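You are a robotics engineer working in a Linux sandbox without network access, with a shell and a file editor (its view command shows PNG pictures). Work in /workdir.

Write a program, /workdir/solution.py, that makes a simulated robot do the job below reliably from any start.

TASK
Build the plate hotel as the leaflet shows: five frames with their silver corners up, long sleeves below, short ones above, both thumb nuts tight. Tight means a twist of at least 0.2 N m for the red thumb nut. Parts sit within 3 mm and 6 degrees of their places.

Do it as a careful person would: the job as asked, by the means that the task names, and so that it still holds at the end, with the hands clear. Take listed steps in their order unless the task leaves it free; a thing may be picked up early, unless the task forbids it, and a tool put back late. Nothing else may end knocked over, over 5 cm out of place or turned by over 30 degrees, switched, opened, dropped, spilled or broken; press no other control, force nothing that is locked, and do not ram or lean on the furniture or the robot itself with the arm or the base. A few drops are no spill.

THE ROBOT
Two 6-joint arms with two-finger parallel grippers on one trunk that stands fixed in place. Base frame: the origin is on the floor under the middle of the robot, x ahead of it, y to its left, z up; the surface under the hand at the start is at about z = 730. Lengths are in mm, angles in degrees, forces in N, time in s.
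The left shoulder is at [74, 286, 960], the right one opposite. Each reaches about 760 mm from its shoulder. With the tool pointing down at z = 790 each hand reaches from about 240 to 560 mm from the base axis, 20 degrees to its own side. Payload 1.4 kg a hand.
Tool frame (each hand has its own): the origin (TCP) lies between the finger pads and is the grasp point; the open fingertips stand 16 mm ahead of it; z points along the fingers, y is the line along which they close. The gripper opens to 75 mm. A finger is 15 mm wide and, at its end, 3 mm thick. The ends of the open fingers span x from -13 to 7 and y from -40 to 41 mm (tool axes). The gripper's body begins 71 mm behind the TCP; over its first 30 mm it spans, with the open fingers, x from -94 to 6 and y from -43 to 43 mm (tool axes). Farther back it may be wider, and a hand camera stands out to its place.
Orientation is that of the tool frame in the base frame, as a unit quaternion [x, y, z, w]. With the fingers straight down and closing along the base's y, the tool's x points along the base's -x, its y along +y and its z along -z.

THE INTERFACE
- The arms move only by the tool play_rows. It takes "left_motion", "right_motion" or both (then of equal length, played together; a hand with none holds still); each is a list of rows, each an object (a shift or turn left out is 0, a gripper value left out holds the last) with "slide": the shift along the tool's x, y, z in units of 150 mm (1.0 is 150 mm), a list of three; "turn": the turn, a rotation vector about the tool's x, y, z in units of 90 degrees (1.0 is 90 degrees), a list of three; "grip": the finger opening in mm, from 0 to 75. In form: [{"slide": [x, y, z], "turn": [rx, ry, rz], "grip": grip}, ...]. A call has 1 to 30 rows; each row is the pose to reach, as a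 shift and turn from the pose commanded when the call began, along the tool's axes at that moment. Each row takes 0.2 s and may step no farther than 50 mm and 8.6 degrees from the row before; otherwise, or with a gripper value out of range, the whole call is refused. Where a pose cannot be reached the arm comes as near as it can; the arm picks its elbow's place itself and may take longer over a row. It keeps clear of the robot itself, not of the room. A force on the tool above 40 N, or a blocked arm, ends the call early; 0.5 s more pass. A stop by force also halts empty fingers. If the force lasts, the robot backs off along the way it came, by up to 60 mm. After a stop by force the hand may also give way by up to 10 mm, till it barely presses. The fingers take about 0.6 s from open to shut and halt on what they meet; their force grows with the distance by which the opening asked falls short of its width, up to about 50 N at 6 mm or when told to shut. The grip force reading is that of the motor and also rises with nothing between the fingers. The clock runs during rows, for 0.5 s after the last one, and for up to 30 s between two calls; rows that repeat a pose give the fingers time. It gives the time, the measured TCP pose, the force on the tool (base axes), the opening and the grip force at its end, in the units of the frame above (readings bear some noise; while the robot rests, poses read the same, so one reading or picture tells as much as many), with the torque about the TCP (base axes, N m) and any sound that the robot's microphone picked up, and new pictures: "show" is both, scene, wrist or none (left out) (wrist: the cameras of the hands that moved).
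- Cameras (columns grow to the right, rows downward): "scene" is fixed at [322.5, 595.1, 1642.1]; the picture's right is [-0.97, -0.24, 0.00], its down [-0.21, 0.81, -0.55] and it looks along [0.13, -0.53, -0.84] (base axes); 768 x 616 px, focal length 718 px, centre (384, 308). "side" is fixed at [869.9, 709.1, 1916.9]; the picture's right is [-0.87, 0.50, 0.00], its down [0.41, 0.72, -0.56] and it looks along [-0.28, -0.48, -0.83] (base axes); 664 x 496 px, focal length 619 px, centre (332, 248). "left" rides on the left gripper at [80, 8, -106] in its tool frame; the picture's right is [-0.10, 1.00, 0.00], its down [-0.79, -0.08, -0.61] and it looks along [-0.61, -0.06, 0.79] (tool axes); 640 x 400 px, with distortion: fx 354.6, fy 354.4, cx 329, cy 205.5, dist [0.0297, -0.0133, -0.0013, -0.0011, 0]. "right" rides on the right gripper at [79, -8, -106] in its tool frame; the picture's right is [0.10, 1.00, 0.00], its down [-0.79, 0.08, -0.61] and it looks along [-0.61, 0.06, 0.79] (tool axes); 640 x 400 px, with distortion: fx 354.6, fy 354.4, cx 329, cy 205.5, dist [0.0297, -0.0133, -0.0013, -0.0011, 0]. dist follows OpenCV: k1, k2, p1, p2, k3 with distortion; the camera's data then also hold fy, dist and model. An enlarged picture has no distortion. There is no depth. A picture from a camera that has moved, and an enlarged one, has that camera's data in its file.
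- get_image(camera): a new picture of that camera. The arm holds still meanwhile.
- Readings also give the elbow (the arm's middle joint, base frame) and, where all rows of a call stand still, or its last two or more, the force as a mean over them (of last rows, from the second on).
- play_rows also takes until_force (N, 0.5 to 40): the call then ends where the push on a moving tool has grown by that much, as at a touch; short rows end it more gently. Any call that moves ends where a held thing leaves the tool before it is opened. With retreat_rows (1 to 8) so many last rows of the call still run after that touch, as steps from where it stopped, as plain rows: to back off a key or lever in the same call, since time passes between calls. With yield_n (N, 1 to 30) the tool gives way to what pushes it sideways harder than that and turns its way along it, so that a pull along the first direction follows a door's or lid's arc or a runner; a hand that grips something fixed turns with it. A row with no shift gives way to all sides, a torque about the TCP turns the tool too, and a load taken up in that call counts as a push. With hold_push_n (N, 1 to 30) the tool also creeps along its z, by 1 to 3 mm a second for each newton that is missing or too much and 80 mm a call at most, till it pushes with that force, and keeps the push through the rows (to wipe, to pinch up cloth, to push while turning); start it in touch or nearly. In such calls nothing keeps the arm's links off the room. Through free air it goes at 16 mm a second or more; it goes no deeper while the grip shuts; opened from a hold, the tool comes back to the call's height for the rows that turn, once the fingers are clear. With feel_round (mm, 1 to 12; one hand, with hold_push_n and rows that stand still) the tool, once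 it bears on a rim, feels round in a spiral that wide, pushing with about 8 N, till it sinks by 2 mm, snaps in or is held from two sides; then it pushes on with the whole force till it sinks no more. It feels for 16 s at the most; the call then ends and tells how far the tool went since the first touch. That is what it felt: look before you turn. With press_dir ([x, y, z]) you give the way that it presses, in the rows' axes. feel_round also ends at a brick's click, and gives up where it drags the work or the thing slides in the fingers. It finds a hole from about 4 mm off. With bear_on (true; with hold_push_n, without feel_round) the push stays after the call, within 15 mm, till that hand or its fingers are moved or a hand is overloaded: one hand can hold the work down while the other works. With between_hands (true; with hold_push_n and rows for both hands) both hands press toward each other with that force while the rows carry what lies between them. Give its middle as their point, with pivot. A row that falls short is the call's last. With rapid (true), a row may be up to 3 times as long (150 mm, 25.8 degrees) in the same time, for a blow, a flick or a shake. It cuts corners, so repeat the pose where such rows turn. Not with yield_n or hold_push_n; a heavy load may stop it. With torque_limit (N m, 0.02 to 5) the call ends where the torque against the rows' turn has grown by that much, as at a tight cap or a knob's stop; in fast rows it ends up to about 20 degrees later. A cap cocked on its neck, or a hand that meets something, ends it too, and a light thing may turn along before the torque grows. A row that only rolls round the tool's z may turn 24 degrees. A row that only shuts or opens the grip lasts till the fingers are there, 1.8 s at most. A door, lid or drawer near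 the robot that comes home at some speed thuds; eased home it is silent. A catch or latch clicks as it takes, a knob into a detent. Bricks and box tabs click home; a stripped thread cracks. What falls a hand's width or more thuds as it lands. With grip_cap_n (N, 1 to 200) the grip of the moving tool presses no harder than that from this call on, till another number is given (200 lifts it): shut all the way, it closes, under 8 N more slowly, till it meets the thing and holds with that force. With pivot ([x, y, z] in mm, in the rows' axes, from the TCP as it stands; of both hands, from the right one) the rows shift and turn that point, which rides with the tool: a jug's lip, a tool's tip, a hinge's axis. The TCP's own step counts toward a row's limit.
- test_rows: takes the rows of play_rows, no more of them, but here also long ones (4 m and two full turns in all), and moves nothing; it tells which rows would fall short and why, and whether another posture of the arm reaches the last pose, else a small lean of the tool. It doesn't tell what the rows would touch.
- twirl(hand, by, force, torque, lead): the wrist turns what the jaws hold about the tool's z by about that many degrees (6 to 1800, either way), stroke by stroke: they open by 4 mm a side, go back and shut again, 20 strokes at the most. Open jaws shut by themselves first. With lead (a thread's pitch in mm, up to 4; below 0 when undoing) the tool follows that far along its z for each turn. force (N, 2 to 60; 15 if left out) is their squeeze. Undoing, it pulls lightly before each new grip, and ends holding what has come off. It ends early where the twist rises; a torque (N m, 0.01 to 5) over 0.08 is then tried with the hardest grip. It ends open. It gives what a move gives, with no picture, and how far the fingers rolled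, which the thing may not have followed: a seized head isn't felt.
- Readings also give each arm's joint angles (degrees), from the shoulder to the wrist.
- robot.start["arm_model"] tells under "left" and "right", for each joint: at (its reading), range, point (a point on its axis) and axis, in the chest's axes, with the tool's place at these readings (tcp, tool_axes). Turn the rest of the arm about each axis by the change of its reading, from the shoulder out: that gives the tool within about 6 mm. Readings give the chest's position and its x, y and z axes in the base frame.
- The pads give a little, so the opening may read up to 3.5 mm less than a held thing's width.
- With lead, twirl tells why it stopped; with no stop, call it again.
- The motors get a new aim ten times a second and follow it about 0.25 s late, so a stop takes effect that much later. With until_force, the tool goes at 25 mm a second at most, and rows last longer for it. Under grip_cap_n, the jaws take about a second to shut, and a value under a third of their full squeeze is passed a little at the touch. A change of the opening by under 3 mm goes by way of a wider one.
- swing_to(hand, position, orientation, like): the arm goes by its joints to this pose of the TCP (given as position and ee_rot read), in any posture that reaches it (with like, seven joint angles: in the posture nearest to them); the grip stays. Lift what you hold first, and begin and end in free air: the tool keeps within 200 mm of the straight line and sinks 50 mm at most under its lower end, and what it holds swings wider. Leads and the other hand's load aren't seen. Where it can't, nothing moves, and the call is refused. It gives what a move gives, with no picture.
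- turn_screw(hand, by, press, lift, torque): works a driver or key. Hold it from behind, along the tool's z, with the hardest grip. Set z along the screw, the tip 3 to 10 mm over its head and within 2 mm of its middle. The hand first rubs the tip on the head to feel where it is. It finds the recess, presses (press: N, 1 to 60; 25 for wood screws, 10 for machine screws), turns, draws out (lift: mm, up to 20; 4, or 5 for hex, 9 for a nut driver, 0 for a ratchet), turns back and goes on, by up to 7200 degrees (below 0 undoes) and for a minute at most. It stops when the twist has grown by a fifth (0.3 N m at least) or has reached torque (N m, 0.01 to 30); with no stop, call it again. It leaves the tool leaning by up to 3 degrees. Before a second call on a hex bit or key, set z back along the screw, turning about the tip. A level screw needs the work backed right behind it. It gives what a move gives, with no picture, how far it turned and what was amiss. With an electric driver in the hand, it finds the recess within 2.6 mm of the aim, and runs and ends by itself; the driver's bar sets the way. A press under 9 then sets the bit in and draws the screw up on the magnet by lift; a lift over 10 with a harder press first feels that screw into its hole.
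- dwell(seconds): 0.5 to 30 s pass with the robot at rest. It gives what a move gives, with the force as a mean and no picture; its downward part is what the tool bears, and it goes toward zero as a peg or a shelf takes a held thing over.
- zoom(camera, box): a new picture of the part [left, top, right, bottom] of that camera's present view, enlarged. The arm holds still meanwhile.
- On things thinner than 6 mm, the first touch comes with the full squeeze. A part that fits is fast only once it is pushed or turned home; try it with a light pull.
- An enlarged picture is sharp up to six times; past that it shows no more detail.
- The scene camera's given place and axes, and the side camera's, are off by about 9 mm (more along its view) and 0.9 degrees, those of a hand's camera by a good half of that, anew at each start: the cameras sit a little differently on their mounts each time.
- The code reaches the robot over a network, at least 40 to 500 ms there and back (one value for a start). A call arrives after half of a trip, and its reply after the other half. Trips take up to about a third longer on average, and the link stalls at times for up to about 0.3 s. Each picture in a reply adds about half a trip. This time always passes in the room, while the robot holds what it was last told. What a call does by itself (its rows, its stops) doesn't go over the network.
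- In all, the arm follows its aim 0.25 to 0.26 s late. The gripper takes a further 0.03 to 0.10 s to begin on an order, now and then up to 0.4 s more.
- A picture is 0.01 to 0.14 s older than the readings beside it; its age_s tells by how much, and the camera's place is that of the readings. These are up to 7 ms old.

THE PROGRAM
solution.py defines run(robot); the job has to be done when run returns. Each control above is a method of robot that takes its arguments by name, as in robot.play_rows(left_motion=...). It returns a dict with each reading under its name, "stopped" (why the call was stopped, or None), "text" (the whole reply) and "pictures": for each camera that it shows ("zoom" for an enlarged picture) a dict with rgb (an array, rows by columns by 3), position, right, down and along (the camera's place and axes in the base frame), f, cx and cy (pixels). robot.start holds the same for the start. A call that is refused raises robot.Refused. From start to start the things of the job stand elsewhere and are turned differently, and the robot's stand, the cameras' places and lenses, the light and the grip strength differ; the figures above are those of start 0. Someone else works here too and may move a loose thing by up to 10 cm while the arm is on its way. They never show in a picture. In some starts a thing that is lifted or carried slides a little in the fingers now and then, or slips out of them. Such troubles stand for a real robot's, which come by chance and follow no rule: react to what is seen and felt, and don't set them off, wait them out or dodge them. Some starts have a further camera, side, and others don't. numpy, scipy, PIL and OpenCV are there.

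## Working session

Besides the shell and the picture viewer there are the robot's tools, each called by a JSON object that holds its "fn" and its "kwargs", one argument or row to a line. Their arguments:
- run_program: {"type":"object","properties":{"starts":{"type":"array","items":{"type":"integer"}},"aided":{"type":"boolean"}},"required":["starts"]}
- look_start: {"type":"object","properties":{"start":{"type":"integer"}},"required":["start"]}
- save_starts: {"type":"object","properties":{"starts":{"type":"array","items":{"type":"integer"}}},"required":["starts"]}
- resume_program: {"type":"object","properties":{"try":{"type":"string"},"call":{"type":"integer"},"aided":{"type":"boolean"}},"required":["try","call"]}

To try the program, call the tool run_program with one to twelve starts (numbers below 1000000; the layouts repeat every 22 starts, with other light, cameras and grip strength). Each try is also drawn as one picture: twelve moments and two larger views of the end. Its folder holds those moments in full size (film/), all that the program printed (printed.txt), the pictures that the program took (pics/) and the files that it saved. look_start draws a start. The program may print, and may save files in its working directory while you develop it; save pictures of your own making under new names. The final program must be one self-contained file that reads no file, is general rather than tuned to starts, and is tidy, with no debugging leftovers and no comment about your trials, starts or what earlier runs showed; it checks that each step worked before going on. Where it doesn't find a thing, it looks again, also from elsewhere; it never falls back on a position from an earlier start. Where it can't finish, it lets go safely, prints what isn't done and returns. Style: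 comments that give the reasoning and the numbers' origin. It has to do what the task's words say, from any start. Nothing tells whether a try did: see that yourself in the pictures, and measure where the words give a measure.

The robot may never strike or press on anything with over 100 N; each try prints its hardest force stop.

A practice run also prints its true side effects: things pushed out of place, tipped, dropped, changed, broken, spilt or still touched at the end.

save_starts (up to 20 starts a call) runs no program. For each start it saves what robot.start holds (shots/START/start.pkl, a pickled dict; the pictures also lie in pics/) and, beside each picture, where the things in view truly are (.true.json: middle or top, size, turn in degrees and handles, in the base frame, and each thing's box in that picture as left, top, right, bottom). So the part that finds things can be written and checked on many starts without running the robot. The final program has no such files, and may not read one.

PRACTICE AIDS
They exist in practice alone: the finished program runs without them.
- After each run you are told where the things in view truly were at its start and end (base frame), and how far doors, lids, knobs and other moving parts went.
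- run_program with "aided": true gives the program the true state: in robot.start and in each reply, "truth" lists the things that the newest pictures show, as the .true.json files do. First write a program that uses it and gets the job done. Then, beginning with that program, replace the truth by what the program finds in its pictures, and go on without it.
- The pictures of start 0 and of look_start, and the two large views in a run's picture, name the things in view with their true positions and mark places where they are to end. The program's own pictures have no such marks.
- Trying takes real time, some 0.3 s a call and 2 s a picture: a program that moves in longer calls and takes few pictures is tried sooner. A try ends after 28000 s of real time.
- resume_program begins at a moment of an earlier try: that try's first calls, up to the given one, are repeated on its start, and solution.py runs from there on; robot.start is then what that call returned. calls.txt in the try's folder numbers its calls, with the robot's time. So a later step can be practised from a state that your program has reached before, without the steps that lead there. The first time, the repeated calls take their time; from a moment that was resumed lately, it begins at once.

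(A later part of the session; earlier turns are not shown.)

```bash
cd /workdir/dev; sed -n 1,330p m3.py
```

```text
# ---------------------------------------------------------------- shapes

def corners(x0, x1, y0, y1, z0, z1):
    """The corners of a box."""
    return np.array([(x, y, z) for x in (x0, x1) for y in (y0, y1) for z in (z0, z1)], float)


def prism(radius, z0, z1, x=0.):
    """Points on both rims of an upright cylinder."""
    a = np.arange(12) * np.pi / 6
    return np.array([(x + radius * np.cos(b), radius * np.sin(b), z) for b in a for z in (z0, z1)])


def box_distance(X, box):
    return norm(np.maximum(np.maximum(box[..., 0] - X, X - box[..., 1]), 0))


def crossing(eye, X, boxes):
    """Where each ray from the eye through a point enters each box, as a share of the way; inf if it misses."""
    t = (boxes - eye[:, None]) / (X - eye + 1e-9)[:, None, :, None]
    enters, leaves = t.min(3).max(2), t.max(3).min(2)
    return np.where((enters < leaves) & (leaves > 0), enters, np.inf)


def contour(X, A, B, eye):
    """Which edge points, between faces of normals A and B, lie on the outline seen from the eye.

    Gives them with their tangents, turned so that the outside is to the same hand for all."""
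    ray = X - eye
    a, b = (A * ray).sum(1), (B * ray).sum(1)
    along = np.cross(A, B) * np.sign(a)[:, None]
    top = (A[:, 2] > .9) & (a < 0) | (B[:, 2] > .9) & (b < 0)
    return a * b < 0, along, top


def flanks(eye, x, radius, heights):
    """Outline of the side of an upright cylinder at (x, 0)."""
    spread = np.arccos(min(1., radius / np.hypot(eye[0] - x, eye[1])))
    sides = np.repeat([-1, 1], len(heights))
    a = np.arctan2(eye[1], eye[0] - x) + sides * spread
    X = np.c_[x + radius * np.cos(a), radius * np.sin(a), np.tile(heights, 2)]
    return X, -sides[:, None] * UP, sides != 0


class Slab:
    """A part made of boxes.  The `trim` boxes are of steel: they hide outline but have none."""

    def __init__(self, colour, boxes, trim, margin):
        self.colour, self.height = colour, boxes[0][5]
        self.boxes = np.sort(np.reshape(boxes + trim, (-1, 3, 2)), 2).astype(float)
        self.bounds = np.stack([self.boxes[..., 0].min(0), self.boxes[..., 1].max(0)], -1)
        self.hulls = [corners(*b) for b in boxes + trim]
        self.trim = np.arange(len(self.boxes)) >= len(boxes)
        edges = []
        for box in self.boxes[~self.trim]:
            for k in np.flatnonzero(np.ptp(box, axis=1) >= 15):
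                i, j = (k + 1) % 3, (k + 2) % 3
                for t in np.linspace(box[k, 0] + margin, box[k, 1] - margin, int(np.ptp(box[k]) / 4)):
                    for a, b in np.ndindex(2, 2):
                        e = np.zeros((3, 3))
                        e[0, [k, i, j]], e[1, i], e[2, j] = (t, box[i, a], box[j, b]), 2 * a - 1, 2 * b - 1
                        edges.append(e)
        self.edges = np.transpose(edges, (1, 0, 2))
        self.skin = self.edges[0][::7]
        self.marks = self.skin[::len(self.skin) // 8]

    def distance(self, X):
        return box_distance(X[..., None, :], self.boxes).min(-1)

    def outline(self, eye):
        """Points of the outline seen from the eye, their tangents, and whether each borders a top face."""
        seen, along, top = contour(*self.edges, eye)
        X, along, top = self.edges[0][seen], along[seen], top[seen]
        out = np.cross(along, X - eye)
        out /= norm(out)[:, None]
        beside, beyond, within = (np.isfinite(crossing(eye, X + k * out, self.boxes)) for k in (.3, 2, -1.5))
        free = ~(beside | beyond | within & self.trim).any(1)
        return X[free], along[free], top[free]


class Barrel:
    """A turned part that stands on its origin, as tiers of (radius, foot, top), the widest first."""

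    def __init__(self, colour, *tiers):
        self.colour, self.tiers, (self.radius, _, self.height) = colour, tiers, tiers[0]
        self.hulls = [prism(*tier) for tier in tiers]
        self.bounds = np.array([[-self.radius, self.radius]] * 2 + [[0, self.height]])
        self.boxes, self.skin = self.bounds[None] * [[.9], [.9], [1]], np.concatenate(self.hulls)[::3]
        self.marks = self.skin[::len(self.skin) // 8]

    def distance(self, X):
        return np.hypot(np.maximum(norm(X[..., :2]) - self.radius, 0), box_distance(X[..., 2:], self.bounds[2:]))

    def outline(self, eye):
        """As for a slab: the rims and flanks of each tier, less what another tier covers."""
        ring, pieces = about(2, np.arange(36) * 10 * DEG)[:, :, 0], []
        for tier in self.tiers:
            radius, foot, top = tier
            X = np.r_[ring * radius + foot * UP, ring * radius + top * UP]
            seen, *rim = contour(X, np.r_[ring, ring], np.repeat([-UP, UP], 36, 0), eye)
            sides = flanks(eye, 0, radius, np.arange(foot + 2, top - 1, 2.))
            piece = [np.r_[a[seen], b] for a, b in zip([X] + rim, sides)]
            for other in set(self.tiers) - {tier}:
                ray = piece[0] - eye
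                nearest = -(ray[:, :2] @ eye[:2]) / (ray[:, :2] ** 2).sum(1)
                t = np.clip(nearest, *np.sort((np.array(other[1:])[:, None] - eye[2]) / ray[:, 2], 0))
                piece = [a[norm(eye[:2] + t[:, None] * ray[:, :2]) > other[0] + .3] for a in piece]
            pieces.append(piece)
        return [np.concatenate(a) for a in zip(*pieces)]


class Rod:
    """The bare length of one of the base's rods."""

    def __init__(self, x, foot):
        self.x, self.heights = x, np.arange(ROD_TOP - 3, foot + 1, -1.)

    def outline(self, eye):
        return flanks(eye, self.x, ROD_RADIUS, self.heights)


class Fingers:
    """The fingers at an opening: their outline in the hand's own camera, in the tool frame."""
    colour = 'dark'
    # Straight stretches of one finger's outline, y counted from its pad.
    LINES = np.array([[(5.1, 3.3, 13), (5.1, 6.8, -6.3)], [(5.1, 8.9, -13.8), (5.4, 22.2, -46.2)],
                      [(-49.7, 2.1, -32.2), (-13, -.12, 9)], [(-4.3, -.2, 15.7), (1.4, .2, 17)],
                      [(4.2, 1.2, 17.3), (4.5, 1.7, 17.3)]])

    def __init__(self, opening):
        self.opening = opening

    def outline(self, eye):
        X = np.concatenate([np.linspace(a, b, n) for (a, b), n in zip(self.LINES, (10, 16, 16, 4, 2))])
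        along = np.repeat(self.LINES[:, 1] - self.LINES[:, 0], (10, 16, 16, 4, 2), 0)
        X, along = X + [0, self.opening / 2, 0], along / norm(along)[:, None]
        return np.r_[X, X * [1, -1, 1]], np.r_[along, along * [-1, 1, -1]], np.ones(2 * len(X), bool)


def hand_hulls(side, opening):
    """Convex pieces of a hand in its tool frame: fingers, body, wrist, camera stalk, camera."""
    levels = [corners(-9, 6, 0, 3, 17, 17), corners(-31, 6, 0, 7.7, -10, -10),
              corners(-68, 6, 1, 25, -52, -52), corners(-88, 6, 1, 25, -71, -71)]
    finger = [np.r_[a[::2], b[::2]] + [0, opening / 2, 0] for a, b in zip(levels, levels[1:])]
    y = 9 * SIGN[side]
    return finger + [h * [1, -1, 1] for h in finger] + [
        corners(-6, 6, -45, 45, -71, -55), corners(-94, 6, -45, 45, -101, -71), prism(36, -200, -101, -44),
        corners(-10, 85, y - 7, y + 7, -129, -115), corners(75, 108, y - 15, y + 15, -139, -105)]


# Sizes of the kit in mm, as measured in close pictures.  The rods and a frame's holes are SPAN
# to either side of the middle.  The white peg plate is fixed to the table and no part of the job.
SPAN, ROD_RADIUS, ROD_TOP = 84., 4., 214.
BOTH = (-1, 1)
SILVER_CORNERS = [b for s in BOTH for u in BOTH for b in ((54 * s, 68 * s, 44 * u, 47 * u, 12, 18),
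                                                          (65 * s, 68 * s, 33 * u, 47 * u, 12, 18))]
SHAPES = {
    'base': Slab('dark', [(-102, 102, -52, 52, 0, 14)],
                 [(s * SPAN - 4, s * SPAN + 4, -4, 4, 14, ROD_TOP) for s in BOTH], 8),
    'frame': Slab('dark', [b for s in BOTH for b in ((-68, 68, 31 * s, 47 * s, 6, 12), (52 * s, 68 * s, -47, 47, 6, 12),
                                                     (68 * s, 99 * s, -15.5, 15.5, 0, 12))], SILVER_CORNERS, 3.5),
    'plate': Slab('white', [(-99, 99, -44, 44, 5.8, 6)],
                  [(x - 3, x + 3, 23 * s, 29 * s, 6, 16) for x in (-81, -27, 27, 81) for s in BOTH], 8),
    'long': Barrel('blue', (9., 0., 40.)), 'short': Barrel('yellow', (9., 0., 24.)),
    'nut': Barrel('red', (13.6, 5., 16.), (8.25, 0., 5.))}
# The robot's own trunk, a table-like plate behind the work.
TRUNK = np.array([[-100., 175.], [-430., 430.], [810., 895.]])


# ---------------------------------------------------------------- pictures

# Mixes of red, green and blue in which a part of the named colour is darker than all around it.
MIXES = {'dark': (1 / 3, 1 / 3, 1 / 3), 'white': (-.6, -.6, -.6), 'blue': (1, 0, -.55), 'yellow': (-.32, -.32, 1),
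         'red': (-.55, 1, 0), 'steel': np.eye(3)}


def sample(image, uv):
    """The image at any array of pixel places."""
    shape = uv.shape[:-1]
    rows = np.resize(uv.astype(np.float32), (int(np.prod(shape)) // 1024 + 1, 1024, 2))
    values = cv2.remap(image, rows, None, cv2.INTER_LINEAR, borderMode=cv2.BORDER_REPLICATE)
    return values.reshape((-1,) + image.shape[2:])[:int(np.prod(shape))].reshape(shape + image.shape[2:])


class View:
    """A picture with its camera's lens, and with the place that the robot gives for it."""

    def __init__(self, camera, picture):
        self.camera, self.rgb, self.dist = camera, picture['rgb'], picture.get('dist')
        self.f = np.array([picture['f'], picture.get('fy', picture['f'])])
        self.c = np.array([picture['cx'], picture['cy']]) - .5
        self.size = np.array(self.rgb.shape[1::-1])
        axes = np.array([picture['right'], picture['down'], picture['along']]).T
        self.given = pose(picture['position'], Rotation.from_matrix(axes).as_matrix())
        self.mixes = {}

    def mix(self, colour):
        if colour not in self.mixes:
            self.mixes[colour] = cv2.GaussianBlur(np.float32(self.rgb) @ np.float32(MIXES[colour]), (0, 0), .7)
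        return self.mixes[colour]

    def patches(self, colour):
        """Where the picture has a colour.  Ratios to its median, the white table, make up for light and colour cast."""
        if (colour,) not in self.mixes:
            rgb = self.mix('steel') + 10
            r, g, b = np.log(rgb / np.median(rgb[::4, ::4], (0, 1))).transpose(2, 0, 1)
            self.mixes[colour,] = np.uint8({'blue': (b - r > .35) & (b - g > .17), 'red': (r - g > .35) & (g - b < .3),
                                            'yellow': (g - b > .27) & (r - g < .7 * (g - b)) & (r - g > .03)}[colour])
        return self.mixes[colour,]

    def bend(self, u):
        """The lens distortion, by OpenCV's model."""
        if self.dist is None:
            return u
        k1, k2, p1, p2, _ = self.dist
        x, y = u[..., 0], u[..., 1]
        r = np.minimum(x * x + y * y, 2)
        g = 1 + k1 * r + k2 * r * r
        return np.stack([x * g + 2 * p1 * x * y + p2 * (r + 2 * x * x),
                         y * g + p1 * (r + 2 * y * y) + 2 * p2 * x * y], -1)

    def px(self, X):
        """Pixels of points in the camera's frame."""
        return self.bend(X[..., :2] / np.maximum(X[..., 2:], 5)) * self.f + self.c

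    def ray(self, uv):
        """The direction of a pixel in the camera's frame."""
        u = (np.asarray(uv, float) - self.c) / self.f
        return np.append(2 * u - self.bend(u), 1)

    def inside(self, uv, border=4):
        return ((uv > border) & (uv < self.size - border)).all(-1)

    def grain(self, T):
        """How many pixels an edge of a part at T is unsure by: half a pixel of blur, 0.08 mm of shape."""
        return .5 + .08 * self.f[0] / norm(T[:3, 3])

    def depths(self, hulls):
        """Rough depth picture of convex pieces given in the camera's frame, each grown by two pixels."""
        depth = np.full(self.rgb.shape[:2], np.inf, np.float32)
        for hull in sorted((h for h in hulls if h[:, 2].max() > 20), key=lambda h: -h[:, 2].mean()):
            # What reaches behind the camera is cut off just before it.
            a, b = hull[hull[:, 2] > 20, None], hull[hull[:, 2] <= 20]
            hull = np.r_[a[:, 0], (a + (b - a) * (a[..., 2:] - 20) / (a - b)[..., 2:]).reshape(-1, 3)]
            outline = cv2.convexHull(np.clip(self.px(hull), -3e4, 3e4).round().astype(np.int32))
            cv2.fillConvexPoly(depth, outline, float(hull[:, 2].min()))
        return cv2.erode(depth, np.ones((5, 5), np.uint8))


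class Trace:
    """The visible outline of a shape at pose T in the camera's frame, and how it moves with T."""

    def __init__(self, view, shape, T, hidden):
        X, along, top = shape.outline(inv(T)[:3, 3])
        Y = apply(T, X)
        uv = view.px(Y)
        keep = view.inside(uv) & (Y[:, 2] > 20)
        keep[keep] = ~hidden(Y[keep])
        self.share, self.X, self.uv, self.top = keep.sum() / max(1, len(keep)), X[keep], uv[keep], top[keep]
        d = view.px(apply(T, self.X + .2 * along[keep])) - self.uv
        self.normal = d[:, ::-1] * [1, -1] / (norm(d)[:, None] + 1e-9)
        steps = np.diag([.1] * 3 + [1e-3] * 3)
        self.flow = np.stack([(view.px(apply(T @ twist(e), self.X)) - self.uv) / e.sum() for e in steps], -1)
        self.J = np.einsum('nk,nkj->nj', self.normal, self.flow)


def rough_fit(view, shape, trace, S):
    """Grid search along the three ways in which the outline is least sure; S is the pose's covariance."""
    L = np.linalg.cholesky(S)
    pick = np.linspace(0, len(trace.X) - 1, min(len(trace.X), 90)).astype(int)
    flow = trace.flow[pick] @ L
    power, modes = np.linalg.eigh(np.einsum('nki,nkj->ij', flow, flow) / len(pick))
    sigma, modes = np.sqrt(power[-3:]), modes[:, -3:]
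    if sigma[-1] < 1.5:
        return np.zeros(6), 4.
    step = max(2., sigma[-1] / 6)
    axes = [np.arange(-n, n + 1) * step / s for s, n in zip(sigma, 3.2 * sigma // step)]
    grid = np.stack(np.meshgrid(*axes), -1).reshape(-1, 3)
    grid = grid[norm(grid) < 3.3]
    image = view.mix(shape.colour)
    image = np.log(image + 30) if shape.colour == 'dark' else image / 60
    if isinstance(shape, Barrel):
        image = .2 * image - view.patches(shape.colour)
    slope = np.dstack(np.gradient(cv2.GaussianBlur(image, (0, 0), .8 * step))[::-1]) * step
    found = sample(slope, trace.uv[pick] + np.einsum('nkj,gj->gnk', flow @ modes, grid))
    score = np.clip((found * trace.normal[pick]).sum(-1), -.1, .2).mean(1) - .001 * norm(grid) ** 2
    return L @ modes @ grid[score.argmax()], 2.5 * step


def edge_offsets(view, shape, trace, reach, shaded):
    """How far outward of each outline point the picture's edge lies, and its strength."""
    s = np.arange(-reach - 1, reach + 1.01, .5)
    uv = trace.uv[:, None] + s[:, None] * trace.normal[:, None]
    level = sample(view.mix(shape.colour), uv)
    merit = slope = level[:, 2:] - level[:, :-2]
    if isinstance(shape, Barrel):
        # An edge from black to white may be the stronger, but it doesn't have the part's colour just inside it.
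        merit = slope * (.2 + sample(view.patches(shape.colour), uv[:, 1:-1] - 2 * trace.normal[:, None]))
    if shape.colour == 'dark':
        # Where a part meets the table its shadow smears the edge outward; the relative slope is truer.
        slope = np.where(shaded[:, None], slope * 80 / (10 + level[:, 1:-1]), slope)
        merit = slope / (30 + level[:, :-2])
    i = (merit * np.exp(-.5 * (s[1:-1] / (reach + 1)) ** 2))[:, 1:-1].argmax(1) + 1
    row = np.arange(len(i))
    for _ in range(2):
        i = np.clip(i + (slope[row, i + 1] > slope[row, i]) - (slope[row, i - 1] > slope[row, i]), 1, len(s) - 4)
    a, b, c = slope[row, i - 1], slope[row, i], slope[row, i + 1]
    return s[1:-1][i] + .5 * np.clip(.5 * (a - c) / np.minimum(a - 2 * b + c, -1e-3), -1, 1), b


class Fit:
    """A shape fitted to a picture's edges, from pose T with covariance S.

    It holds the pose found, the information H and pull g that the edges alone give about it,
    the share of the outline that is in sight, how much of that met an edge (sharp), and that with allowances (good)."""

    def __init__(self, view, shape, T, S, hidden, resting):
        trace = Trace(view, shape, T, hidden)
        self.sharp, self.good, self.share = 0., 0., trace.share
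        if len(trace.X) < 12:
            return
        jump, reach = rough_fit(view, shape, trace, S)
        self.T, bloom, grain = T @ twist(jump), 0., view.grain(T)
        # The last unknown is by how many pixels blur and glare shift all edges outward.
        prior = np.diag([0.] * 6 + [1 / .3 ** 2])
        prior[:6, :6] = np.linalg.inv(S)
        for reach in np.geomspace(reach, 2.5 * grain + 1, 5):
            trace = Trace(view, shape, self.T, hidden)
```

```bash
cd /workdir/dev; sed -n 330,600p m3.py; cat dbg.py
```

```text
            trace = Trace(view, shape, self.T, hidden)
            if len(trace.X) < 12:
                return
            shaded = ~trace.top & resting
            offset, strength = edge_offsets(view, shape, trace, reach, shaded)
            J, step = np.c_[trace.J, np.ones(len(offset))], np.zeros(7)
            trust = (strength > 4) * np.where(shaded, .15, 1) / grain ** 2
            away = np.r_[untwist(inv(T) @ self.T), bloom]
            for width in (.4, .25, .18):
                miss = offset - bloom - J @ step
                w = trust / (1 + (miss / (reach * width)) ** 2)
                H = J.T @ (w[:, None] * J)
                step = np.linalg.solve(H + prior, J.T @ (w * (offset - bloom)) - prior @ away)
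            miss = offset - bloom - J @ step
            self.T, bloom = self.T @ twist(step[:6]), bloom + step[6]
        # Neighbouring edge points err alike, so four count as one.
        self.H = (H[:6, :6] - np.outer(H[6, :6], H[6, :6]) / (H[6, 6] + prior[6, 6])) / 4
        self.g = J[:, :6].T @ (w * miss) / 4
        met = (strength > 4) & (abs(miss) < 1.6 * grain)
        self.met, self.trace = met, trace  # DEV
        if met.sum() >= 12:
            # Before black, a part may show no sharp edge.  A black one is then given the benefit of the doubt,
            # a coloured one if its colour ends about there.
            image = view.patches(shape.colour) if isinstance(shape, Barrel) else view.mix(shape.colour)
            inner, outer = (sample(image, trace.uv + k * (1.5 + 2 * grain) * trace.normal) for k in BOTH)
            mute = inner > outer if isinstance(shape, Barrel) else (shape.colour == 'dark') & (
                np.maximum(inner, outer) < .65 * np.median(inner[met]) + .35 * np.median(outer[met]))
            self.sharp, self.good = met.mean(), met.sum() / (len(met) - .75 * (mute & ~met).sum())


class RodFit:
    """The like for a rod.  Steel may be lighter or darker than what lies behind it, so the rod is
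    found as the straight line along which short pieces show two sharp edges, its width apart."""

    def __init__(self, view, shape, T, S, hidden, resting):
        trace = Trace(view, shape, T, hidden)
        self.good, self.share, self.T = 0., trace.share, T
        if len(trace.X) < 12:
            return
        side = np.sign(trace.normal @ trace.normal[0])
        J, z = trace.J * side[:, None], trace.X[:, 2]
        reach = 3.5 * np.sqrt(np.einsum('ni,ij,nj->n', J, S, J).max()) + 2
        s = np.arange(-reach, reach, .25)
        level = sample(view.mix('steel'), trace.uv[:, None] + s[:, None] * (trace.normal * side[:, None])[:, None])
        slope, piece = np.gradient(level, .25, axis=1), (ROD_TOP - 3 - z) // 8
        pieces = [[(piece == k) & (side == u) for u in BOTH] for k in np.unique(piece)]
        pieces = [p for p in pieces if min(map(np.sum, p)) >= 4]
        if not pieces:
            return
        edges = np.sqrt([[norm(slope[m].mean(0)) for m in p] for p in pieces])
        rows = np.array([J[a | b].mean(0) for a, b in pieces])
        # The line may slant only as far as the rod's lean is in doubt.
        slant = 3 * np.sqrt((rows[-1] - rows[0]) @ S @ (rows[-1] - rows[0])) + .01
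        t = np.array([z[a | b].mean() for a, b in pieces])
        t = (t - t.mean()) / max(np.ptp(t), 1)
        lines = s[:, None, None] + np.linspace(-slant, slant, 21)[:, None] * t
        met = np.array([[np.interp(lines[..., k], s, e, 0, 0) for e in pair] for k, pair in enumerate(edges)])
        score = np.minimum(met, 5).mean((0, 1)) + .2 * met.mean((0, 1)) - .4 * (s[:, None] / reach) ** 2
        i, j = np.unravel_index(score.argmax(), score.shape)
        rival = score[abs(s - s[i]) > 3 * view.grain(T) + 1].max(initial=0)
        self.good = (met[..., i, j].min(1) > 1.5).mean() * (score[i, j] > 1.12 * rival)
        w = 1 / view.grain(T) ** 2 * min(1, 4 / len(rows))
        self.H, self.g = w * rows.T @ rows, w * rows.T @ lines[i, j]
        trace.uv = trace.uv + np.interp(-z, -np.array([z[a | b].mean() for a, b in pieces]), lines[i, j])[:, None] * trace.normal * side[:, None]; self.trace, self.met, self.rod = trace, np.ones(len(z), bool), (score[i, j], rival, lines[i, j])  # DEV


# ---------------------------------------------------------------- what is where

class Part:
    """A thing on the table.  Its pose is `rest` with the filter's twist, relative to its holder:
    a hand's side, the base that it is stacked on, or None for the room.  `finder` is where it was first seen from."""

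    def __init__(self, kind, finder=np.zeros(3)):
        self.kind, self.shape, self.votes, self.finder = kind, SHAPES.get(kind), 1, finder
        self.rest, self.holder = np.eye(4), None


def adjoint(T):
    """Turns a twist in the frame T into one in the outer frame."""
    R = T[:3, :3]
    return np.block([[R, np.cross(T[:3, 3], R.T).T], [0 * R, R]])


# No fit is trusted beyond FLOOR.  STRAY is what the arm model misses at a joint, SAG how far a link bends per N m.
FLOOR = np.array([.12] * 3 + [.06 * DEG] * 3)
STRAY = np.array([.08, .08, .1, .12, .12, .12]) * DEG
SAG = np.array([0, 0, .5]) * DEG


class Belief:
    """One Kalman filter over the errors of arms and cameras and the poses of all parts."""

    def __init__(self, arms):
        self.arms, self.parts, self.slots = arms, [], {}
        self.x, self.P = np.zeros(0), np.zeros((0, 0))
        self.mounts, self.faded = {}, {}
        # The errors of the cameras and of the joints' zeros are of the size that the robot's description names.
        for camera in ('scene', 'side'):
            self.renew(camera, [7, 7, 15] + [.7 * DEG] * 3)
        for side in SIGN:
            self.renew(side, [3.5, 3.5, 7] + [.5 * DEG] * 3)
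            self.renew((side, 'zero'), [1.5 * DEG] * 6)
            self.renew((side, 'sag'), [.15 * DEG, .25 * DEG, .4 * DEG])
            self.renew((side, 'lash'), [.04 * DEG] * 6)
            self.renew((side, 'stray'), STRAY)

    def renew(self, key, sigma):
        """Start a block of the state afresh, at zero with these standard deviations."""
        if key not in self.slots:
            self.slots[key] = np.arange(len(sigma)) + len(self.x)
            self.x, self.P = np.pad(self.x, (0, len(sigma))), np.pad(self.P, (0, len(sigma)))
        i = self.slots[key]
        self.x[i], self.P[i], self.P[:, i] = 0, 0, 0
        self.P[i, i] = np.square(sigma)

    def doubt(self, part, across, up=0., yaw=0., tilt=0.):
        """Covariance in the part's own axes of a pose that is unsure by so many mm and degrees."""
        R = np.kron(np.eye(2), self.where(part)[:3, :3])
        return R.T @ np.diag(np.square([across, across, up, tilt * DEG, tilt * DEG, yaw * DEG])) @ R

    def loosen(self, part, *doubt):
        """Allow for a part having shifted since it was last seen."""
        self.P[np.ix_(self.slots[part], self.slots[part])] += self.doubt(part, *doubt)

    def put(self, part, T, doubt, holder=None):
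        """Believe a part to be at T, with this doubt, and to move with its holder from now on."""
        part.rest, part.holder = inv(self.where(holder)) @ T, holder
        self.renew(part, np.zeros(6))
        self.loosen(part, *doubt)
        if part not in self.parts:
            self.parts.append(part)

    def forget(self, part):
        self.parts = [p for p in self.parts if p is not part]

    def loose(self, *kinds):
        return [p for p in self.parts if p.holder is None and p.kind in kinds]

    def fade(self, side):
        """Let what the arm model misses fade as the posture changes."""
        q, i = self.arms[side].q, self.slots[side, 'stray']
        keep = np.exp(-norm(q - self.faded.get(side, q)) / (30 * DEG))
        self.faded[side] = q
        self.x[i] *= keep
        self.P[i] *= keep
        self.P[:, i] *= keep
        self.P[i, i] += (1 - keep ** 2) * STRAY ** 2

    def slack(self, side, q):
        """True joint angles less the read ones, apart from the play."""
        zero, sag, stray = (self.x[self.slots[side, k]] for k in ('zero', 'sag', 'stray'))
        return zero + stray + np.r_[0, SAG + sag, 0, 0] * self.arms[side].torques(q)

    def joints(self, side):
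        """An arm's true joint angles."""
        arm = self.arms[side]
        return arm.q + self.slack(side, arm.q) + (self.x[self.slots[side, 'lash']] - LASH) * arm.play

    def where(self, thing):
        """True pose of a part, of a hand (given by its side) or of the camera that took a view."""
        if thing is None:
            return np.eye(4)
        if thing in SIGN:
            return fk(thing, self.joints(thing))
        if isinstance(thing, View):
            given = self.where(thing.camera) @ self.mounts[thing.camera] if thing.camera in SIGN else thing.given
            return given @ twist(self.x[self.slots[thing.camera]])
        own = twist(self.x[self.slots[thing]]) if thing in self.slots else np.eye(4)
        return self.where(thing.holder) @ thing.rest @ own

    def sway(self, thing):
        """How that pose moves with the state, as twists in the room."""
        J = np.zeros((6, len(self.x)))
        if thing in SIGN:
            arm = self.arms[thing]
            places, axes = chain(thing, self.joints(thing))[1:]
            screws = np.c_[np.cross(places, axes), axes].T
            J[:, self.slots[thing, 'zero']] = J[:, self.slots[thing, 'stray']] = screws
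            J[:, self.slots[thing, 'lash']] = screws * arm.play
            J[:, self.slots[thing, 'sag']] = (screws * arm.torques(arm.q))[:, 1:4]
        elif isinstance(thing, View):
            J = self.sway(thing.camera if thing.camera in SIGN else None)
            J[:, self.slots[thing.camera]] = adjoint(self.where(thing))
        elif thing is not None:
            J = self.sway(thing.holder)
            if thing in self.slots:
                J[:, self.slots[thing]] = adjoint(self.where(thing))
        return J

    def relation(self, view, part):
        """A part's pose in a view's camera, and how it moves with the state."""
        T = self.where(part)
        return inv(self.where(view)) @ T, adjoint(inv(T)) @ (self.sway(part) - self.sway(view))

    def depths(self, view, parts):
        """Depth picture of these parts and of the robot."""
        hulls = [apply(T, h) for p in parts for T in [self.where(p)] for h in p.shape.hulls]
        hulls.append(corners(*TRUNK.ravel()))
        for side, arm in self.arms.items():
            T, joints, axes = chain(side, self.joints(side))
            hulls += [apply(T, h) for h in hand_hulls(side, arm.opening)[:8 if side == view.camera else None]]
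            if side != view.camera:
                joints[5] -= 70 * axes[4]
                hulls += [np.concatenate([p + corners(*[-36, 36] * 3) for p in joints[i:i + 2]]) for i in range(1, 5)]
        back = inv(self.where(view))
        return view.depths([apply(back, h) for h in hulls])

    def cover(self, view, but):
        """Gives a test of which points in the camera's frame are hidden by the robot or by other parts."""
        depth, eye = self.depths(view, []), self.where(view)
        grown = [[-.7, .7], [-.7, .7], [0, 0]]
        others = [(inv(self.where(p)) @ eye, p.shape.boxes + grown) for p in self.parts if p is not but]

        def hidden(Y):
            out = depth[tuple(view.px(Y).round().astype(int).T[::-1])] < Y[:, 2]
            for T, boxes in others:
                out |= crossing(T[:3, 3], apply(T, Y), boxes).min(1) < 1 - 2 / Y[:, 2]
            return out
        return hidden

    def measure(self, view, part, shape, hidden, least, search=None):
        """Fit a shape at a part's pose; a good fit updates the state.  Gives the fit.

        `search` is the pose's covariance to search with, where that isn't the filter's."""
        for side in {view.camera, part.holder} & set(SIGN):
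            self.fade(side)
        T, J = self.relation(view, part)
        floor = (FLOOR * (6 if part.kind == 'plate' else 1)) ** 2
        S = (J @ self.P @ J.T if search is None else search) + np.diag(floor)
        fit = (RodFit if isinstance(shape, Rod) else Fit)(view, shape, T, S, hidden, part.holder not in SIGN)
        if fit.good < least and part.holder in SIGN:
            # The search may have caught on a like part behind the held one.
            fit = Fit(view, shape, T, S / 9, hidden, False)
        fit.taken = fit.good >= least
        FITS.append((part, fit))  # DEV
        if fit.taken:
            damp = np.linalg.inv(np.eye(6) + fit.H * floor)
            H, g, prior = damp @ fit.H, damp @ fit.g, self.x
            for _ in range(2):
                T, J = self.relation(view, part)
                gain = self.P @ J.T @ np.linalg.inv(np.eye(6) + H @ J @ self.P @ J.T)
                self.x = prior + gain @ (g - H @ (untwist(inv(fit.T) @ T) - J @ (self.x - prior)))
            self.P = self.P - gain @ (H @ J @ self.P)
            self.P = (self.P + self.P.T) / 2
        return fit

    def see(self, view, part, least=.6, search=None):
        """Measure a part; it counts as seen if at least this share of its visible outline meets an edge."""
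        return self.measure(view, part, part.shape, self.cover(view, part), least, search)

    def see_rod(self, view, base, end, foot):
        """Measure the rod at one end of the base, as far as it stands bare above `foot`."""
        return self.measure(view, base, Rod(end * SPAN, foot), self.cover(view, base), .5)

    def see_fingers(self, view):
        """The fingers' shape is known, so their outline tells where the camera sits on the hand."""
        fingers = Part('fingers')
        fingers.holder = view.camera
        return self.measure(view, fingers, Fingers(self.arms[view.camera].opening), lambda Y: Y[:, 2] < 0, .6)


import pickle,time,os
np.set_printoptions(precision=2,suppress=True,linewidth=220,legacy='1.25')
LOG=[];NPIC=[0];FITS=[];TRUTH=[];NOW=[0];T0=time.process_time()
OUT=[None]
def say(*a):
    if OUT[0] is None: OUT[0]=open('say.txt','w')
    print('%6.1f'%NOW[0],*[round(float(x),2) if isinstance(x,(float,np.floating)) else x for x in a],file=OUT[0],flush=True)
def log(rig):
    NOW[0]=rig.reply['t']
    LOG.append(dict(t=rig.reply['t'],stopped=rig.reply['stopped'],**{s:dict(q=a.q,cmd=a.command,way=a.way,lead=a.lead(a.q),open=a.opening,load=a.load,moved=a.moved,F=rig.reply[s+'_ft_force'],M=rig.reply[s+'_wrist_torque']) for s,a in rig.arms.items()}))
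    txt=rig.reply['text']
    for w in ('thud','crack','click','short','Sound','sound'):
        if w in txt: say('  TEXT',txt[max(0,txt.find(w)-60):txt.find(w)+140].replace('\n',' | '));break
def finish(job):
    pickle.dump(LOG,open('log.pkl','wb'));say('END cpu',time.process_time()-T0);print('stack',len(job.world.stack()),'tight',job.tight,'t',job.reply['t'])
KIND={'hotel base':'base','plate frame':'frame','long sleeve':'long','short sleeve':'short','red thumb nut':'nut'}
HALFH={'base':107,'frame':9,'long':20,'short':12,'nut':8,'plate':3}
def show(rig,view,name=''):
    B=rig.world
    txt=' '.join('%s%s%.2f/%.2f'%('rod' if isinstance(f,RodFit) else p.kind[:2],'' if f.taken else '!',f.good,f.share) for p,f in FITS if f.share>.15 and (name or p.holder in SIGN or not f.taken))
    draw(B,view,view.camera+name)
    if TRUTH and (name or view.camera in SIGN):
        for k,e,t in compare(B,TRUTH,True)[0]:
            if e is not None and (k=='base' or t['centre'][2]>775): txt+=' |%s %s'%(k,e)
    say('    pic',NPIC[0],view.camera,name,txt)
def draw(B,view,name=None,hulls=False,save=True):
    im=cv2.resize((255*(view.rgb/255.)**.7).astype(np.uint8),None,fx=2,fy=2,interpolation=cv2.INTER_CUBIC)
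    if hulls: im[cv2.resize(np.uint8(np.isfinite(B.depths(view,[]))),None,fx=2,fy=2)>0,0]=200
    for p,f in FITS:
        if not hasattr(f,'trace'): continue
        uv=f.trace.uv if hasattr(f,'rod') else view.px(apply(f.T,f.trace.X))
        for u,m in zip(uv,f.met): cv2.circle(im,tuple(int(v) for v in (u*2+.5)*16),16,((0,255,0) if f.taken else (255,160,0)) if m else (255,0,0),-1,cv2.LINE_AA,4)
        cv2.putText(im,'%s %.2f/%.2f'%(p.kind[:2],f.good,f.share),tuple(int(v) for v in uv.mean(0)*2+[12,-12]),0,.5,(255,0,255),1,cv2.LINE_AA)
    FITS.clear()
    if save: NPIC[0]+=1;cv2.imwrite('d%03d_%s.jpg'%(NPIC[0],name or view.camera),im[...,::-1],[cv2.IMWRITE_JPEG_QUALITY,75])
    return im
def compare(B,truth,held=False):
    """match parts to truth; returns text"""
    out=[];left=[p for p in B.parts if not held or p.kind=='base' or p.holder in SIGN]
    for t in truth:
        k=KIND.get(t['name']);L=[p for p in left if p.kind==k]
        d=lambda p:apply(B.where(p),[0,0,HALFH[k]])-t['centre']
        p=min(L,key=lambda p:norm(d(p))) if L else None
        if p is None or norm(d(p))>(15 if held else 40): out.append((k,None,t));continue
        left.remove(p);T=B.where(p)
        out.append((k,np.r_[d(p),wrap(yaw_of(T)/DEG-t['yaw'],180) if k in('frame','base') else np.arccos(abs(T[2,2]))/DEG-t['tilt']],t))
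    return out,[p for p in left if p.kind!='plate']

import sys,types,copy
CALLS=[0];STOP=[99]
class counted:
    def __init__(s,r): s.r=r
    def __getattr__(s,n):
        v=getattr(s.r,n)
        if n in('start','Refused'): return v
        def f(**k):
            CALLS[0]+=1;return v(**k)
        return f
def nut_truth(job,side):
    if not TRUTH or not os.path.exists('/workdir/dev/nuttruth'): return ''
    r=job.robot.get_image(camera=side);t=[t for t in r.get('truth') or [] if 'nut' in t['name'] and t['centre'][2]>900]
    return [(x['centre'][2],x['yaw']) for x in t]
def my_start(): return os.getcwd().split('start')[-1].split('_')[0]
def as_module():
    m=types.ModuleType('sol');m.__dict__.update(globals());sys.modules['sol']=m
    for c in list(globals().values()):
        if isinstance(c,type) and c.__name__ in('Arm','Planner','Part','View','Slab','Barrel','Hold','Grasp'): c.__module__='sol'
def keep_state(job,fine):
    if job.robot.__class__.__name__!='counted': return
    as_module();d={k:v for k,v in vars(job).items() if k not in('robot','reply')}
    d['views']={k:copy.copy(v) for k,v in job.views.items()}
    for v in d['views'].values(): v.rgb,v.mixes=None,{}
    say('STATE',CALLS[0],len(job.world.stack()),fine)
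    pickle.dump((d,CALLS[0],fine),open('state_%d.pkl'%CALLS[0],'wb'))
    if len(job.world.stack())>=STOP[0] or os.path.exists('/workdir/dev/stop') or os.path.exists('stop'): raise SystemExit
def restore(job):
    if not job.reply['t']>0: return False
    as_module();d,CALLS[0],job.was_fine=pickle.load(open(dict(l.split() for l in open('/workdir/dev/resume.txt'))[my_start()],'rb'));vars(job).update(d)
    job.note(job.reply);NOW[0]=job.reply['t']
    for p in job.world.parts: p.shape=SHAPES[p.kind]
    vars(job.world).setdefault('wary',False);job.world.failed_holds=[];job.hold=job.hold
    return True
def hooked(job):
    f='/workdir/dev/hook_%s.py'%my_start()
    if os.path.exists(f): exec(open(f).read(),globals());hook(job)
def drop_once(offset,yaw=0.,about_x=0.):
    old=Job.drop_on
    def f(self,side,holes,tips):
        Job.drop_on=old;w=self.world;T=w.where(w.held(side))
        self.go(side,self.placing(side,T@pose([about_x,0,0],about(2,yaw*DEG))@pose([-about_x,0,0])@pose(offset)),5)
        self.grip([side],self.arms[side].opening+20);self.rise(side,30,15);self.grip([side],0);say('INJECTED');raise Mishap('injected drop')
    Job.drop_on=f
def resumed(job):
    if not job.was_fine: job.recover()
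def drop_frame(N,offset,yaw=0.,collect=True):
    """let the frame after N stacked parts go at an offset (room axes, y toward the hand's side) from over the rods"""
    old=Job.thread
    def thread(self,side,grasp):
        w=self.world;part=w.held(side)
        if part.kind!='frame' or len(w.stack())<N: return old(self,side,grasp)
        Job.thread=old;held=inv(w.where(part))@w.where(side)
        T=shifted(w.seat('frame',side,ROD_TOP)@pose(R=about(2,yaw*DEG)),np.array(offset)*[1,SIGN[side],1])
        self.travel(side,ik(side,shifted(T,12*UP)@held)[0]);self.go(side,T@held,8)
        fell=w.middle(part);self.grip([side],75);self.grip([side],0);say('INJECTED',side,fell)
        if not collect: raise Mishap('injected drop')
        self.recover();shots=[]
        def shot(view,name=None):
            self.survey(view.camera,view) if not name else None
            shots.append((name or view.camera,copy.deepcopy(view),copy.deepcopy(w),list(TRUTH)));shots[-1][1].mixes={}
        points=np.r_[fell[:2],TABLE]+corners(-80,80,-80,80,0,100)
        for c in set(self.views)-set(SIGN): shot(self.look(c));shot(self.zoom(c,points,110),c+'zoom')
        for c in SIGN:
            self.travel(c,self.posture(c,LOOKOUTS[1]),grip=75);shot(self.look(c))
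            for _ in range(3):
                try: self.travel(c,w.viewpoint(c,points,w.joints(OTHER[c])),grip=75)
                except Mishap as e: say(e);break
                w.distrust(c);w.distrust(c);shot(self.look(c))
            self.park(c)
        as_module();pickle.dump((fell,shots),open('shots.pkl','wb'));raise SystemExit
    Job.thread=thread
```

```bash
cd /workdir/dev; sed -n 1,300p m6.py
```

```text
# ---------------------------------------------------------------- planning

class Mishap(Exception):
    """A step did not go as planned."""


OTHER = {'left': 'right', 'right': 'left'}
# Gaps are told apart up to FAR.  PAD is the middle of the pads' tips in the tool frame, HOVER the
# height above a grasp from which the hand takes its last look and at which it clears standing sleeves.
FAR, PAD, HOVER = 30., np.array([-2.5, 0, 12.]), 55.
# A rod would roll out from between the very tips, so it is held farther in.
PALM = np.array([-7., 0, 4.])
# The room that the finished hotel takes up, and the room round it in which nothing is set down.
TOWER, YARD = (Slab('dark', [(-102 - m, 102 + m, -52 - m, 52 + m, 0, 218)], [], 8) for m in (0, 23))
# A stacked frame together with the space under it, which no hand is to enter.
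STOREY = Slab('dark', [(-68, 68, -47, 47, -40, 12), (-99, 99, -15.5, 15.5, -40, 12)], SILVER_CORNERS, 8)


def beads(a, b, n, radius):
    """n balls in a row from a to b."""
    return np.c_[np.linspace(a, b, n), np.full(n, radius)]


@lru_cache(None)
def hand_balls(side):
    """Balls (x, y, z, radius) in the tool frame that cover the shut hand, and the way in which each opens."""
    finger = np.concatenate([beads((6 - r, y, z), (x + r, y, z), 4, r) for z, x, y, r in (
        (14.5, -10, 1.5, 2.5), (9, -14, 2, 3), (3, -20, 2.5, 3.5), (-4, -26, 3.5, 4.5), (-13, -34, 5, 6),
        (-24, -43, 8, 8), (-38, -55, 11, 11), (-56, -75, 14, 14))])
    y = 9 * SIGN[side]
    body = np.concatenate([beads((x, -30, -86), (x, 30, -86), 4, 19) for x in (-9, -32, -56, -79)] + [
        beads((0, -38, -63), (0, 38, -63), 6, 10), beads((-89, -38, -76), (-89, 38, -76), 13, 10),
        beads((-44, 0, -115), (-44, 0, -175), 3, 37), beads((5, y, -122), (70, y, -122), 7, 10), [(92, y, -122, 18)]])
    opens = np.outer(np.repeat([.5, -.5, 0], [len(finger), len(finger), len(body)]), [0, 1, 0, 0])
    return np.r_[finger, finger * [1, -1, 1, 1], body], opens


def balls(side, q, opening, held=np.zeros((0, 3))):
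    """The balls of a hand, the points that it holds, and its arm, for an array of postures."""
    T, places, axes = chain(side, q)
    shut, opens = hand_balls(side)
    own = np.r_[shut + opens * opening, np.c_[held, np.full(len(held), 2)]]
    own = np.dstack([own[:, :3] @ T[:, :3, :3].transpose(0, 2, 1) + T[:, None, :3, 3], np.tile(own[:, 3], (len(q), 1))])
    shoulder, elbow, knuckle, wrist = places[:, 1:5].transpose(1, 0, 2)
    links = ((shoulder + elbow) / 2, elbow, 3, 38), (elbow, knuckle, 7, 42), (knuckle, wrist - 70 * axes[:, 4], 3, 40)
    arm = [np.dstack([np.linspace(a, b, n, axis=1), np.full((len(q), n), r)]) for a, b, n, r in links]
    return np.hstack([own] + arm)


def spread(points, poses):
    """Points as balls, at each of an array of poses."""
    X = points @ poses[:, :3, :3].transpose(0, 2, 1) + poses[:, None, :3, 3]
    return np.dstack([X, np.zeros(X.shape[:2])])


class Cloud:
    """Balls as an obstacle."""

    def __init__(self, cloud):
        self.centres, self.radii = cloud[:, :3], cloud[:, 3]
        self.bounds = np.stack([(self.centres.T - self.radii).min(1), (self.centres.T + self.radii).max(1)], -1)

    def distance(self, X):
        return (norm(X[:, None] - self.centres) - self.radii).min(1)


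def gap(cloud, shape, T=np.eye(4)):
    """For each row of balls, its least distance from a shape at T."""
    extent = apply(T, corners(*shape.bounds.ravel()))
    centres, reach = cloud[..., :3], cloud[..., 3:] + FAR
    row, column = np.nonzero(((centres + reach > extent.min(0)) & (centres - reach < extent.max(0))).all(-1))
    out = np.full(len(cloud), FAR)
    for batch in np.array_split(np.arange(len(row)), len(row) // 2000 + 1):
        near = cloud[row[batch], column[batch]]
        np.minimum.at(out, row[batch], shape.distance(apply(inv(T), near[:, :3])) - near[:, 3])
    return out


def holding(p, azimuth, tilt):
    """The tool pose that has its pads at p."""
    return tool(p, azimuth, tilt) @ pose(-PAD)


def bearing(side, p):
    """Distance and direction of a place from a shoulder."""
    d = np.asarray(p)[..., :2] - root(side)[:2]
    return norm(d), np.arctan2(d[..., 1], d[..., 0])


def sweep(start, goal, turn):
    """Poses on the way along the table from one place to another, with this turn on the way."""
    t = np.linspace(0, 1, 9)
    return pose(start[:3, 3] + np.outer(t, (goal - start)[:3, 3]), about(2, yaw_of(start) + t * turn))


class Haul:
    """How a hand holds one of the rods to drag the base.  A rod is round, so the hand need not turn with it."""

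    def __init__(self, side, end, height, tilt, aside):
        self.side, self.pad, self.tilt, self.aside = side, np.array([end * SPAN, 0, height, 1]), tilt * DEG, aside * DEG

    def poses(self, way, back=0.):
        """Tool poses for poses of the base; with `back`, so many mm before the rod."""
        pads = (way @ self.pad)[..., :3]
        azimuth = bearing(self.side, pads)[1] + self.aside
        return tool(pads - back * about(2, azimuth)[..., 0] + back / 3 * UP, azimuth, self.tilt) @ pose(-PALM)


class Grasp:
    """The tool's pose in a part's frame when it holds it (`held`), and when it comes to take it.

    The two differ where the hand comes askew or rolled: the pads then turn the part as they shut.
    Its use is to 'thread' the part, only to 'fetch' it, or only to 'tow' it along the table."""

    def __init__(self, pad, azimuth, tilt, width, use, cost=0., askew=0, roll=0):
        # A rolled hand comes lower and toward its lower finger, so that both fingers touch at once.
        aside = np.array([abs(roll) / 15, roll * abs(roll) / 500, abs(roll) / 5.5])
        self.coming = tool(pad - aside, (azimuth + askew) * DEG, tilt * DEG, roll * DEG) @ pose(-PAD)
        self.tilt = np.arctan2(np.sin(tilt * DEG) * np.cos(roll * DEG), np.cos(tilt * DEG))
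        self.held = holding(pad, azimuth * DEG, self.tilt)
        self.width, self.opening = width, width + 18 + abs(askew + roll) / 3
        self.use, self.cost = use, cost


def pitch_of(T):
    """How a part at T rests, as its turn about its own y: 0 upright, 90 or 270 lying, 180 on its head."""
    return round(np.arctan2(-T[2, 0], T[2, 2]) / (90 * DEG)) % 4 * 90


@lru_cache(None)
def grasps(kind, side, pitch):
    """The grasps for a kind of part that rests at a pitch.

    A tilted hand reaches farther and can follow a part farther down its rod, but its camera hangs lower;
    some 38 degrees serve both ends best."""
    if kind == 'frame':
        # Across an ear and the short bar behind it, a frame can't droop and the rod passes between the fingers.
        spots = [((75.5, 0, 11), 47, a) for a in (-90, 90)]
        # By a long bar it can only be fetched.
        spots += [((x, 39, 10), 16, a) for x in (-38, 0, 38) for a in (0, 180)]
        # The tip of an ear comes nearest to the robot, but a frame that is lifted by it would turn in the pads.
        tips = [((75.5, -10, 12.5), 47, 90), ((75.5, 10, 12.5), 47, -90), ((89, 0, 12), 31, 180)]
        return [Grasp(pad, azimuth, tilt, width, 'thread' if azimuth == -90 * SIGN[side] and not askew else 'fetch',
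                      abs(tilt - 38) / 3 + abs(askew) + (width != 47) * abs(pad[0]) / 4, askew)
                for pad, width, azimuth in spots for tilt in (22, 28, 34, 40, 45, 50) for askew in (0, -16, 16)
                if (tilt > 40 or not askew) and pitch == 0] + [
            Grasp(pad, azimuth, tilt, width, 'tow', 25 + abs(askew) / 2, askew)
            for pad, width, azimuth in tips for tilt in (49, 52.5) for askew in (0, -15, 15, -30, 30) if pitch == 0]
    width, height = 2 * SHAPES[kind].radius, {'long': 28, 'short': 15, 'nut': 13}[kind]
    if pitch == 0:
        near = [Grasp((0, 0, height), 0, tilt, width, 'thread', abs(tilt - 37) / 2)
                for tilt in (15, 22, 28, 33, 38, 44, 50, 56)]
        # At the end of its reach the hand takes a sleeve by its top, at last rolled to keep its camera off the table.
        # The lower finger then trails by 5 mm, and would squeeze the sleeve out if it ended short of the middle.
        top = SHAPES[kind].height - 4
        far = [Grasp((6, 0, top + 4) if roll else (-2, 0, top), 0, tilt, width, 'fetch', tilt / 2 + roll,
                     roll=roll * SIGN[side])
               for tilt, roll in ((52, 0), (55, 0), (58, 0), (60.5, 0), (64.5, 35), (67.5, 45), (69.5, 45))]
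        return near + far
    if kind != 'nut':
        # A lying sleeve is taken from above, and hangs upright once the hand has pitched up toward level.
        return [Grasp((0, 0, height), 0, tilt, width, 'thread', abs(tilt - 75) / 3) for tilt in range(60, 101, 10)] + [
            Grasp((-2, 0, 12), 0, tilt, width, 'fetch', abs(tilt - 75) / 3) for tilt in (110, 120, 130, 136, 142)]
    # At the table a hand can tilt from -38 to 55 degrees, which is just enough to give a nut a quarter turn.
    return [Grasp((0, 0, 5.5 if pitch == 180 else 11.5), 0, pitch + tilt, width, 'fetch')
            for tilt in (-38, -35, 0, 30, 52, 55)]


class Hold:
    """One way to take a part that stands at `stance`: its cost, the arm's balls, the parts in the way."""

    def __init__(self, part, side, grasp, stance, cost, cloud):
        self.part, self.side, self.grasp, self.stance, self.cost, self.cloud = part, side, grasp, stance, cost, cloud
        self.pose, self.blockers, self.shut_in, self.failures = stance @ grasp.coming, [], False, 0

    def resembles(self, other):
        """Whether another hold is so like this one that it would fail alike."""
        apart = self.pose - other.pose
        return self.side == other.side and norm(apart[:3, 3]) < 25 and abs(apart[:3, :3]).max() < .2

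    def can_rest(self, pitch):
        """Whether the hand's tilt allows it to set the part down at this pitch."""
        return pitch == pitch_of(self.stance) or -39 * DEG < wrap(self.grasp.tilt - pitch * DEG) < 56 * DEG


class Planner(World):
    """Chooses grasps, places, viewpoints and ways by reach and by clearance."""

    def __init__(self, arms):
        super().__init__(arms)
        self.failed_holds, self.failed_views, self.failed_sites, self.site = [], [], [], None

    @contextmanager
    def supposing(self, part, T):
        """Plan for a while as if a loose part were at T."""
        was, part.rest = part.rest, T @ inv(twist(self.x[self.slots[part]]))
        try:
            yield
        finally:
            part.rest = was

    def base(self):
        return self.loose('base')[0]

    def held(self, side):
        return next((p for p in self.parts if p.holder == side), None)

    def solid(self, part):
        """A part as an obstacle: a shape and its pose."""
        return STOREY if part.kind == 'frame' and part in self.stack() else part.shape, self.where(part)

    def end(self, side):
        """Each arm serves the rod on its own side; this is the way to that rod along the base's x."""
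        return np.sign(self.where(self.base())[1, 0]) * SIGN[side]

    def threaded(self, side):
        """The parts on a side's rod, the frames included."""
        return [p for p in self.stack() if p.rest[0, 3] * self.end(side) > -9]

    def top(self, side):
        """How high the base and what is stacked on it reach at a side's rod."""
        return SHAPES['base'].height + sum(p.shape.height for p in self.threaded(side))

    def due(self):
        """The sides whose rods are ready for the next part."""
        return [side for side in SIGN if self.top(side) <= self.top(OTHER[side])]

    def seat(self, kind, side, foot, azimuth=0.):
        """A part's pose on a side's rod, its foot so high above the table, held from this azimuth."""
        T = self.where(self.base()) @ pose([0, 0, foot], about(2, (self.end(side) < 0) * np.pi))
        return T if kind == 'frame' else pose(apply(T, [SPAN, 0, 0]), about(2, np.asarray(azimuth, float)))

    def postures(self, side, T):
        """Joint angles for tool poses, and a cost that grows toward the ends of reach and is endless beyond."""
        q, room = ik(side, T)
        read = q - self.x[self.slots[side, 'zero']]
        spare = np.minimum(read - LOW, HIGH - read).min(-1) / DEG
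        cost = 150 / np.maximum(room, 1) + 40 / np.maximum(spare, 1) + 8 * q[..., 4] ** 2
        return q, np.where((room > 7) & (spare > 4) & (abs(q[..., 4]) < 65 * DEG), cost, np.inf)

    def cloud(self, side, q):
        """Balls of an arm with what it now holds."""
        part = self.held(side)
        held = [] if part is None else [apply(inv(self.where(side)) @ self.where(part), part.shape.skin)]
        return balls(side, q, self.arms[side].opening, *held)

    def room_gaps(self, cloud):
        """Distances from the table and the trunk, and from the walls and the leaflet as they stand about the peg plate.

        The leaflet leans back from somewhere beyond 295 mm."""
        gaps = [cloud[..., 2] - TABLE, box_distance(cloud[..., :3], TRUNK) - 12]
        if self.room() is not None:
            x, y, z = apply(inv(self.room()), cloud[..., :3]).transpose(2, 0, 1)
            gaps += [488 - abs(y), np.maximum(295 + z / 5 - x, -90 - y)]
        return np.minimum((gaps - cloud[..., 3]).min(2), FAR)

    def gaps(self, cloud, but=(), arm=None):
        """Distances from each piece of the room, from each part that no hand holds, and from an arm as it stands."""
        gaps = [gap(cloud, *self.solid(p)) for p in self.parts if p.holder not in SIGN and p not in but]
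        if self.wary:
            # What has just been lost may hang on the rods.
            gaps.append(gap(cloud, TOWER, self.where(self.base())))
        if arm:
            gaps.append(gap(cloud, Cloud(self.cloud(arm, self.joints(arm)[None])[0] + [0, 0, 0, 12])))
        return np.array([*self.room_gaps(cloud), *gaps])

    def clearance(self, cloud, but=(), arm=None):
        return self.gaps(cloud, but, arm).min(0)

    def route(self, side, goal):
        """The shortest clear way to a posture, by a raised and drawn-in one near each end; None if there is none."""
        ends, stops = np.array([self.joints(side), goal]), []
        gaps = lambda q: self.gaps(self.cloud(side, q), arm=OTHER[side])
        moves = np.array(np.meshgrid([0, -50, -110, -190], [0, -70, 70], [0, 40, 90, 160, 250])).reshape(3, -1).T
        for q in ends:
            vias = pose(moves @ about(2, q[0]).T) @ fk(side, q)
            vias, cost = self.postures(side, np.r_[vias[1:], tool(vias[:, :3, 3], q[0], 25 * DEG)])
            vias = vias[np.isfinite(cost)]
            stops.append(np.r_[[q], vias[gaps(vias).min(0) > 12]])
        # An end that seems to overlap one thing gives no licence to touch another.
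        least, tips = gaps(ends), fk(side, ends)[:, :3, 3]
        least = np.minimum(least, least.min(0).clip(4))[:, None]

        @lru_cache(None)
        def shortfall(a, b):
            """The way should keep 22 mm clear, except near its ends, where it must only not come closer."""
            q = paced(side, np.array([a, b]), 14.)
            wanted = (least - 2 + .25 * norm(fk(side, q)[:, None, :3, 3] - tips)).min(2).clip(None, 22)
            return ((wanted - gaps(q)) / wanted.clip(4)).max()

        paths = np.stack(np.broadcast_arrays(ends[0], stops[0][:, None], stops[1], goal), 2).reshape(-1, 4, 6)
        paths = paths[norm(np.diff(paths, axis=1) * [2, 2, 1.5, 1, 1, .7]).sum(1).argsort()[:2500]]
        for leeway in (0, .4, .8):
            for path in paths:
                if all(shortfall(tuple(path[i]), tuple(path[i + 1])) <= leeway for i in (0, 2, 1)):
                    return path
        return None
```

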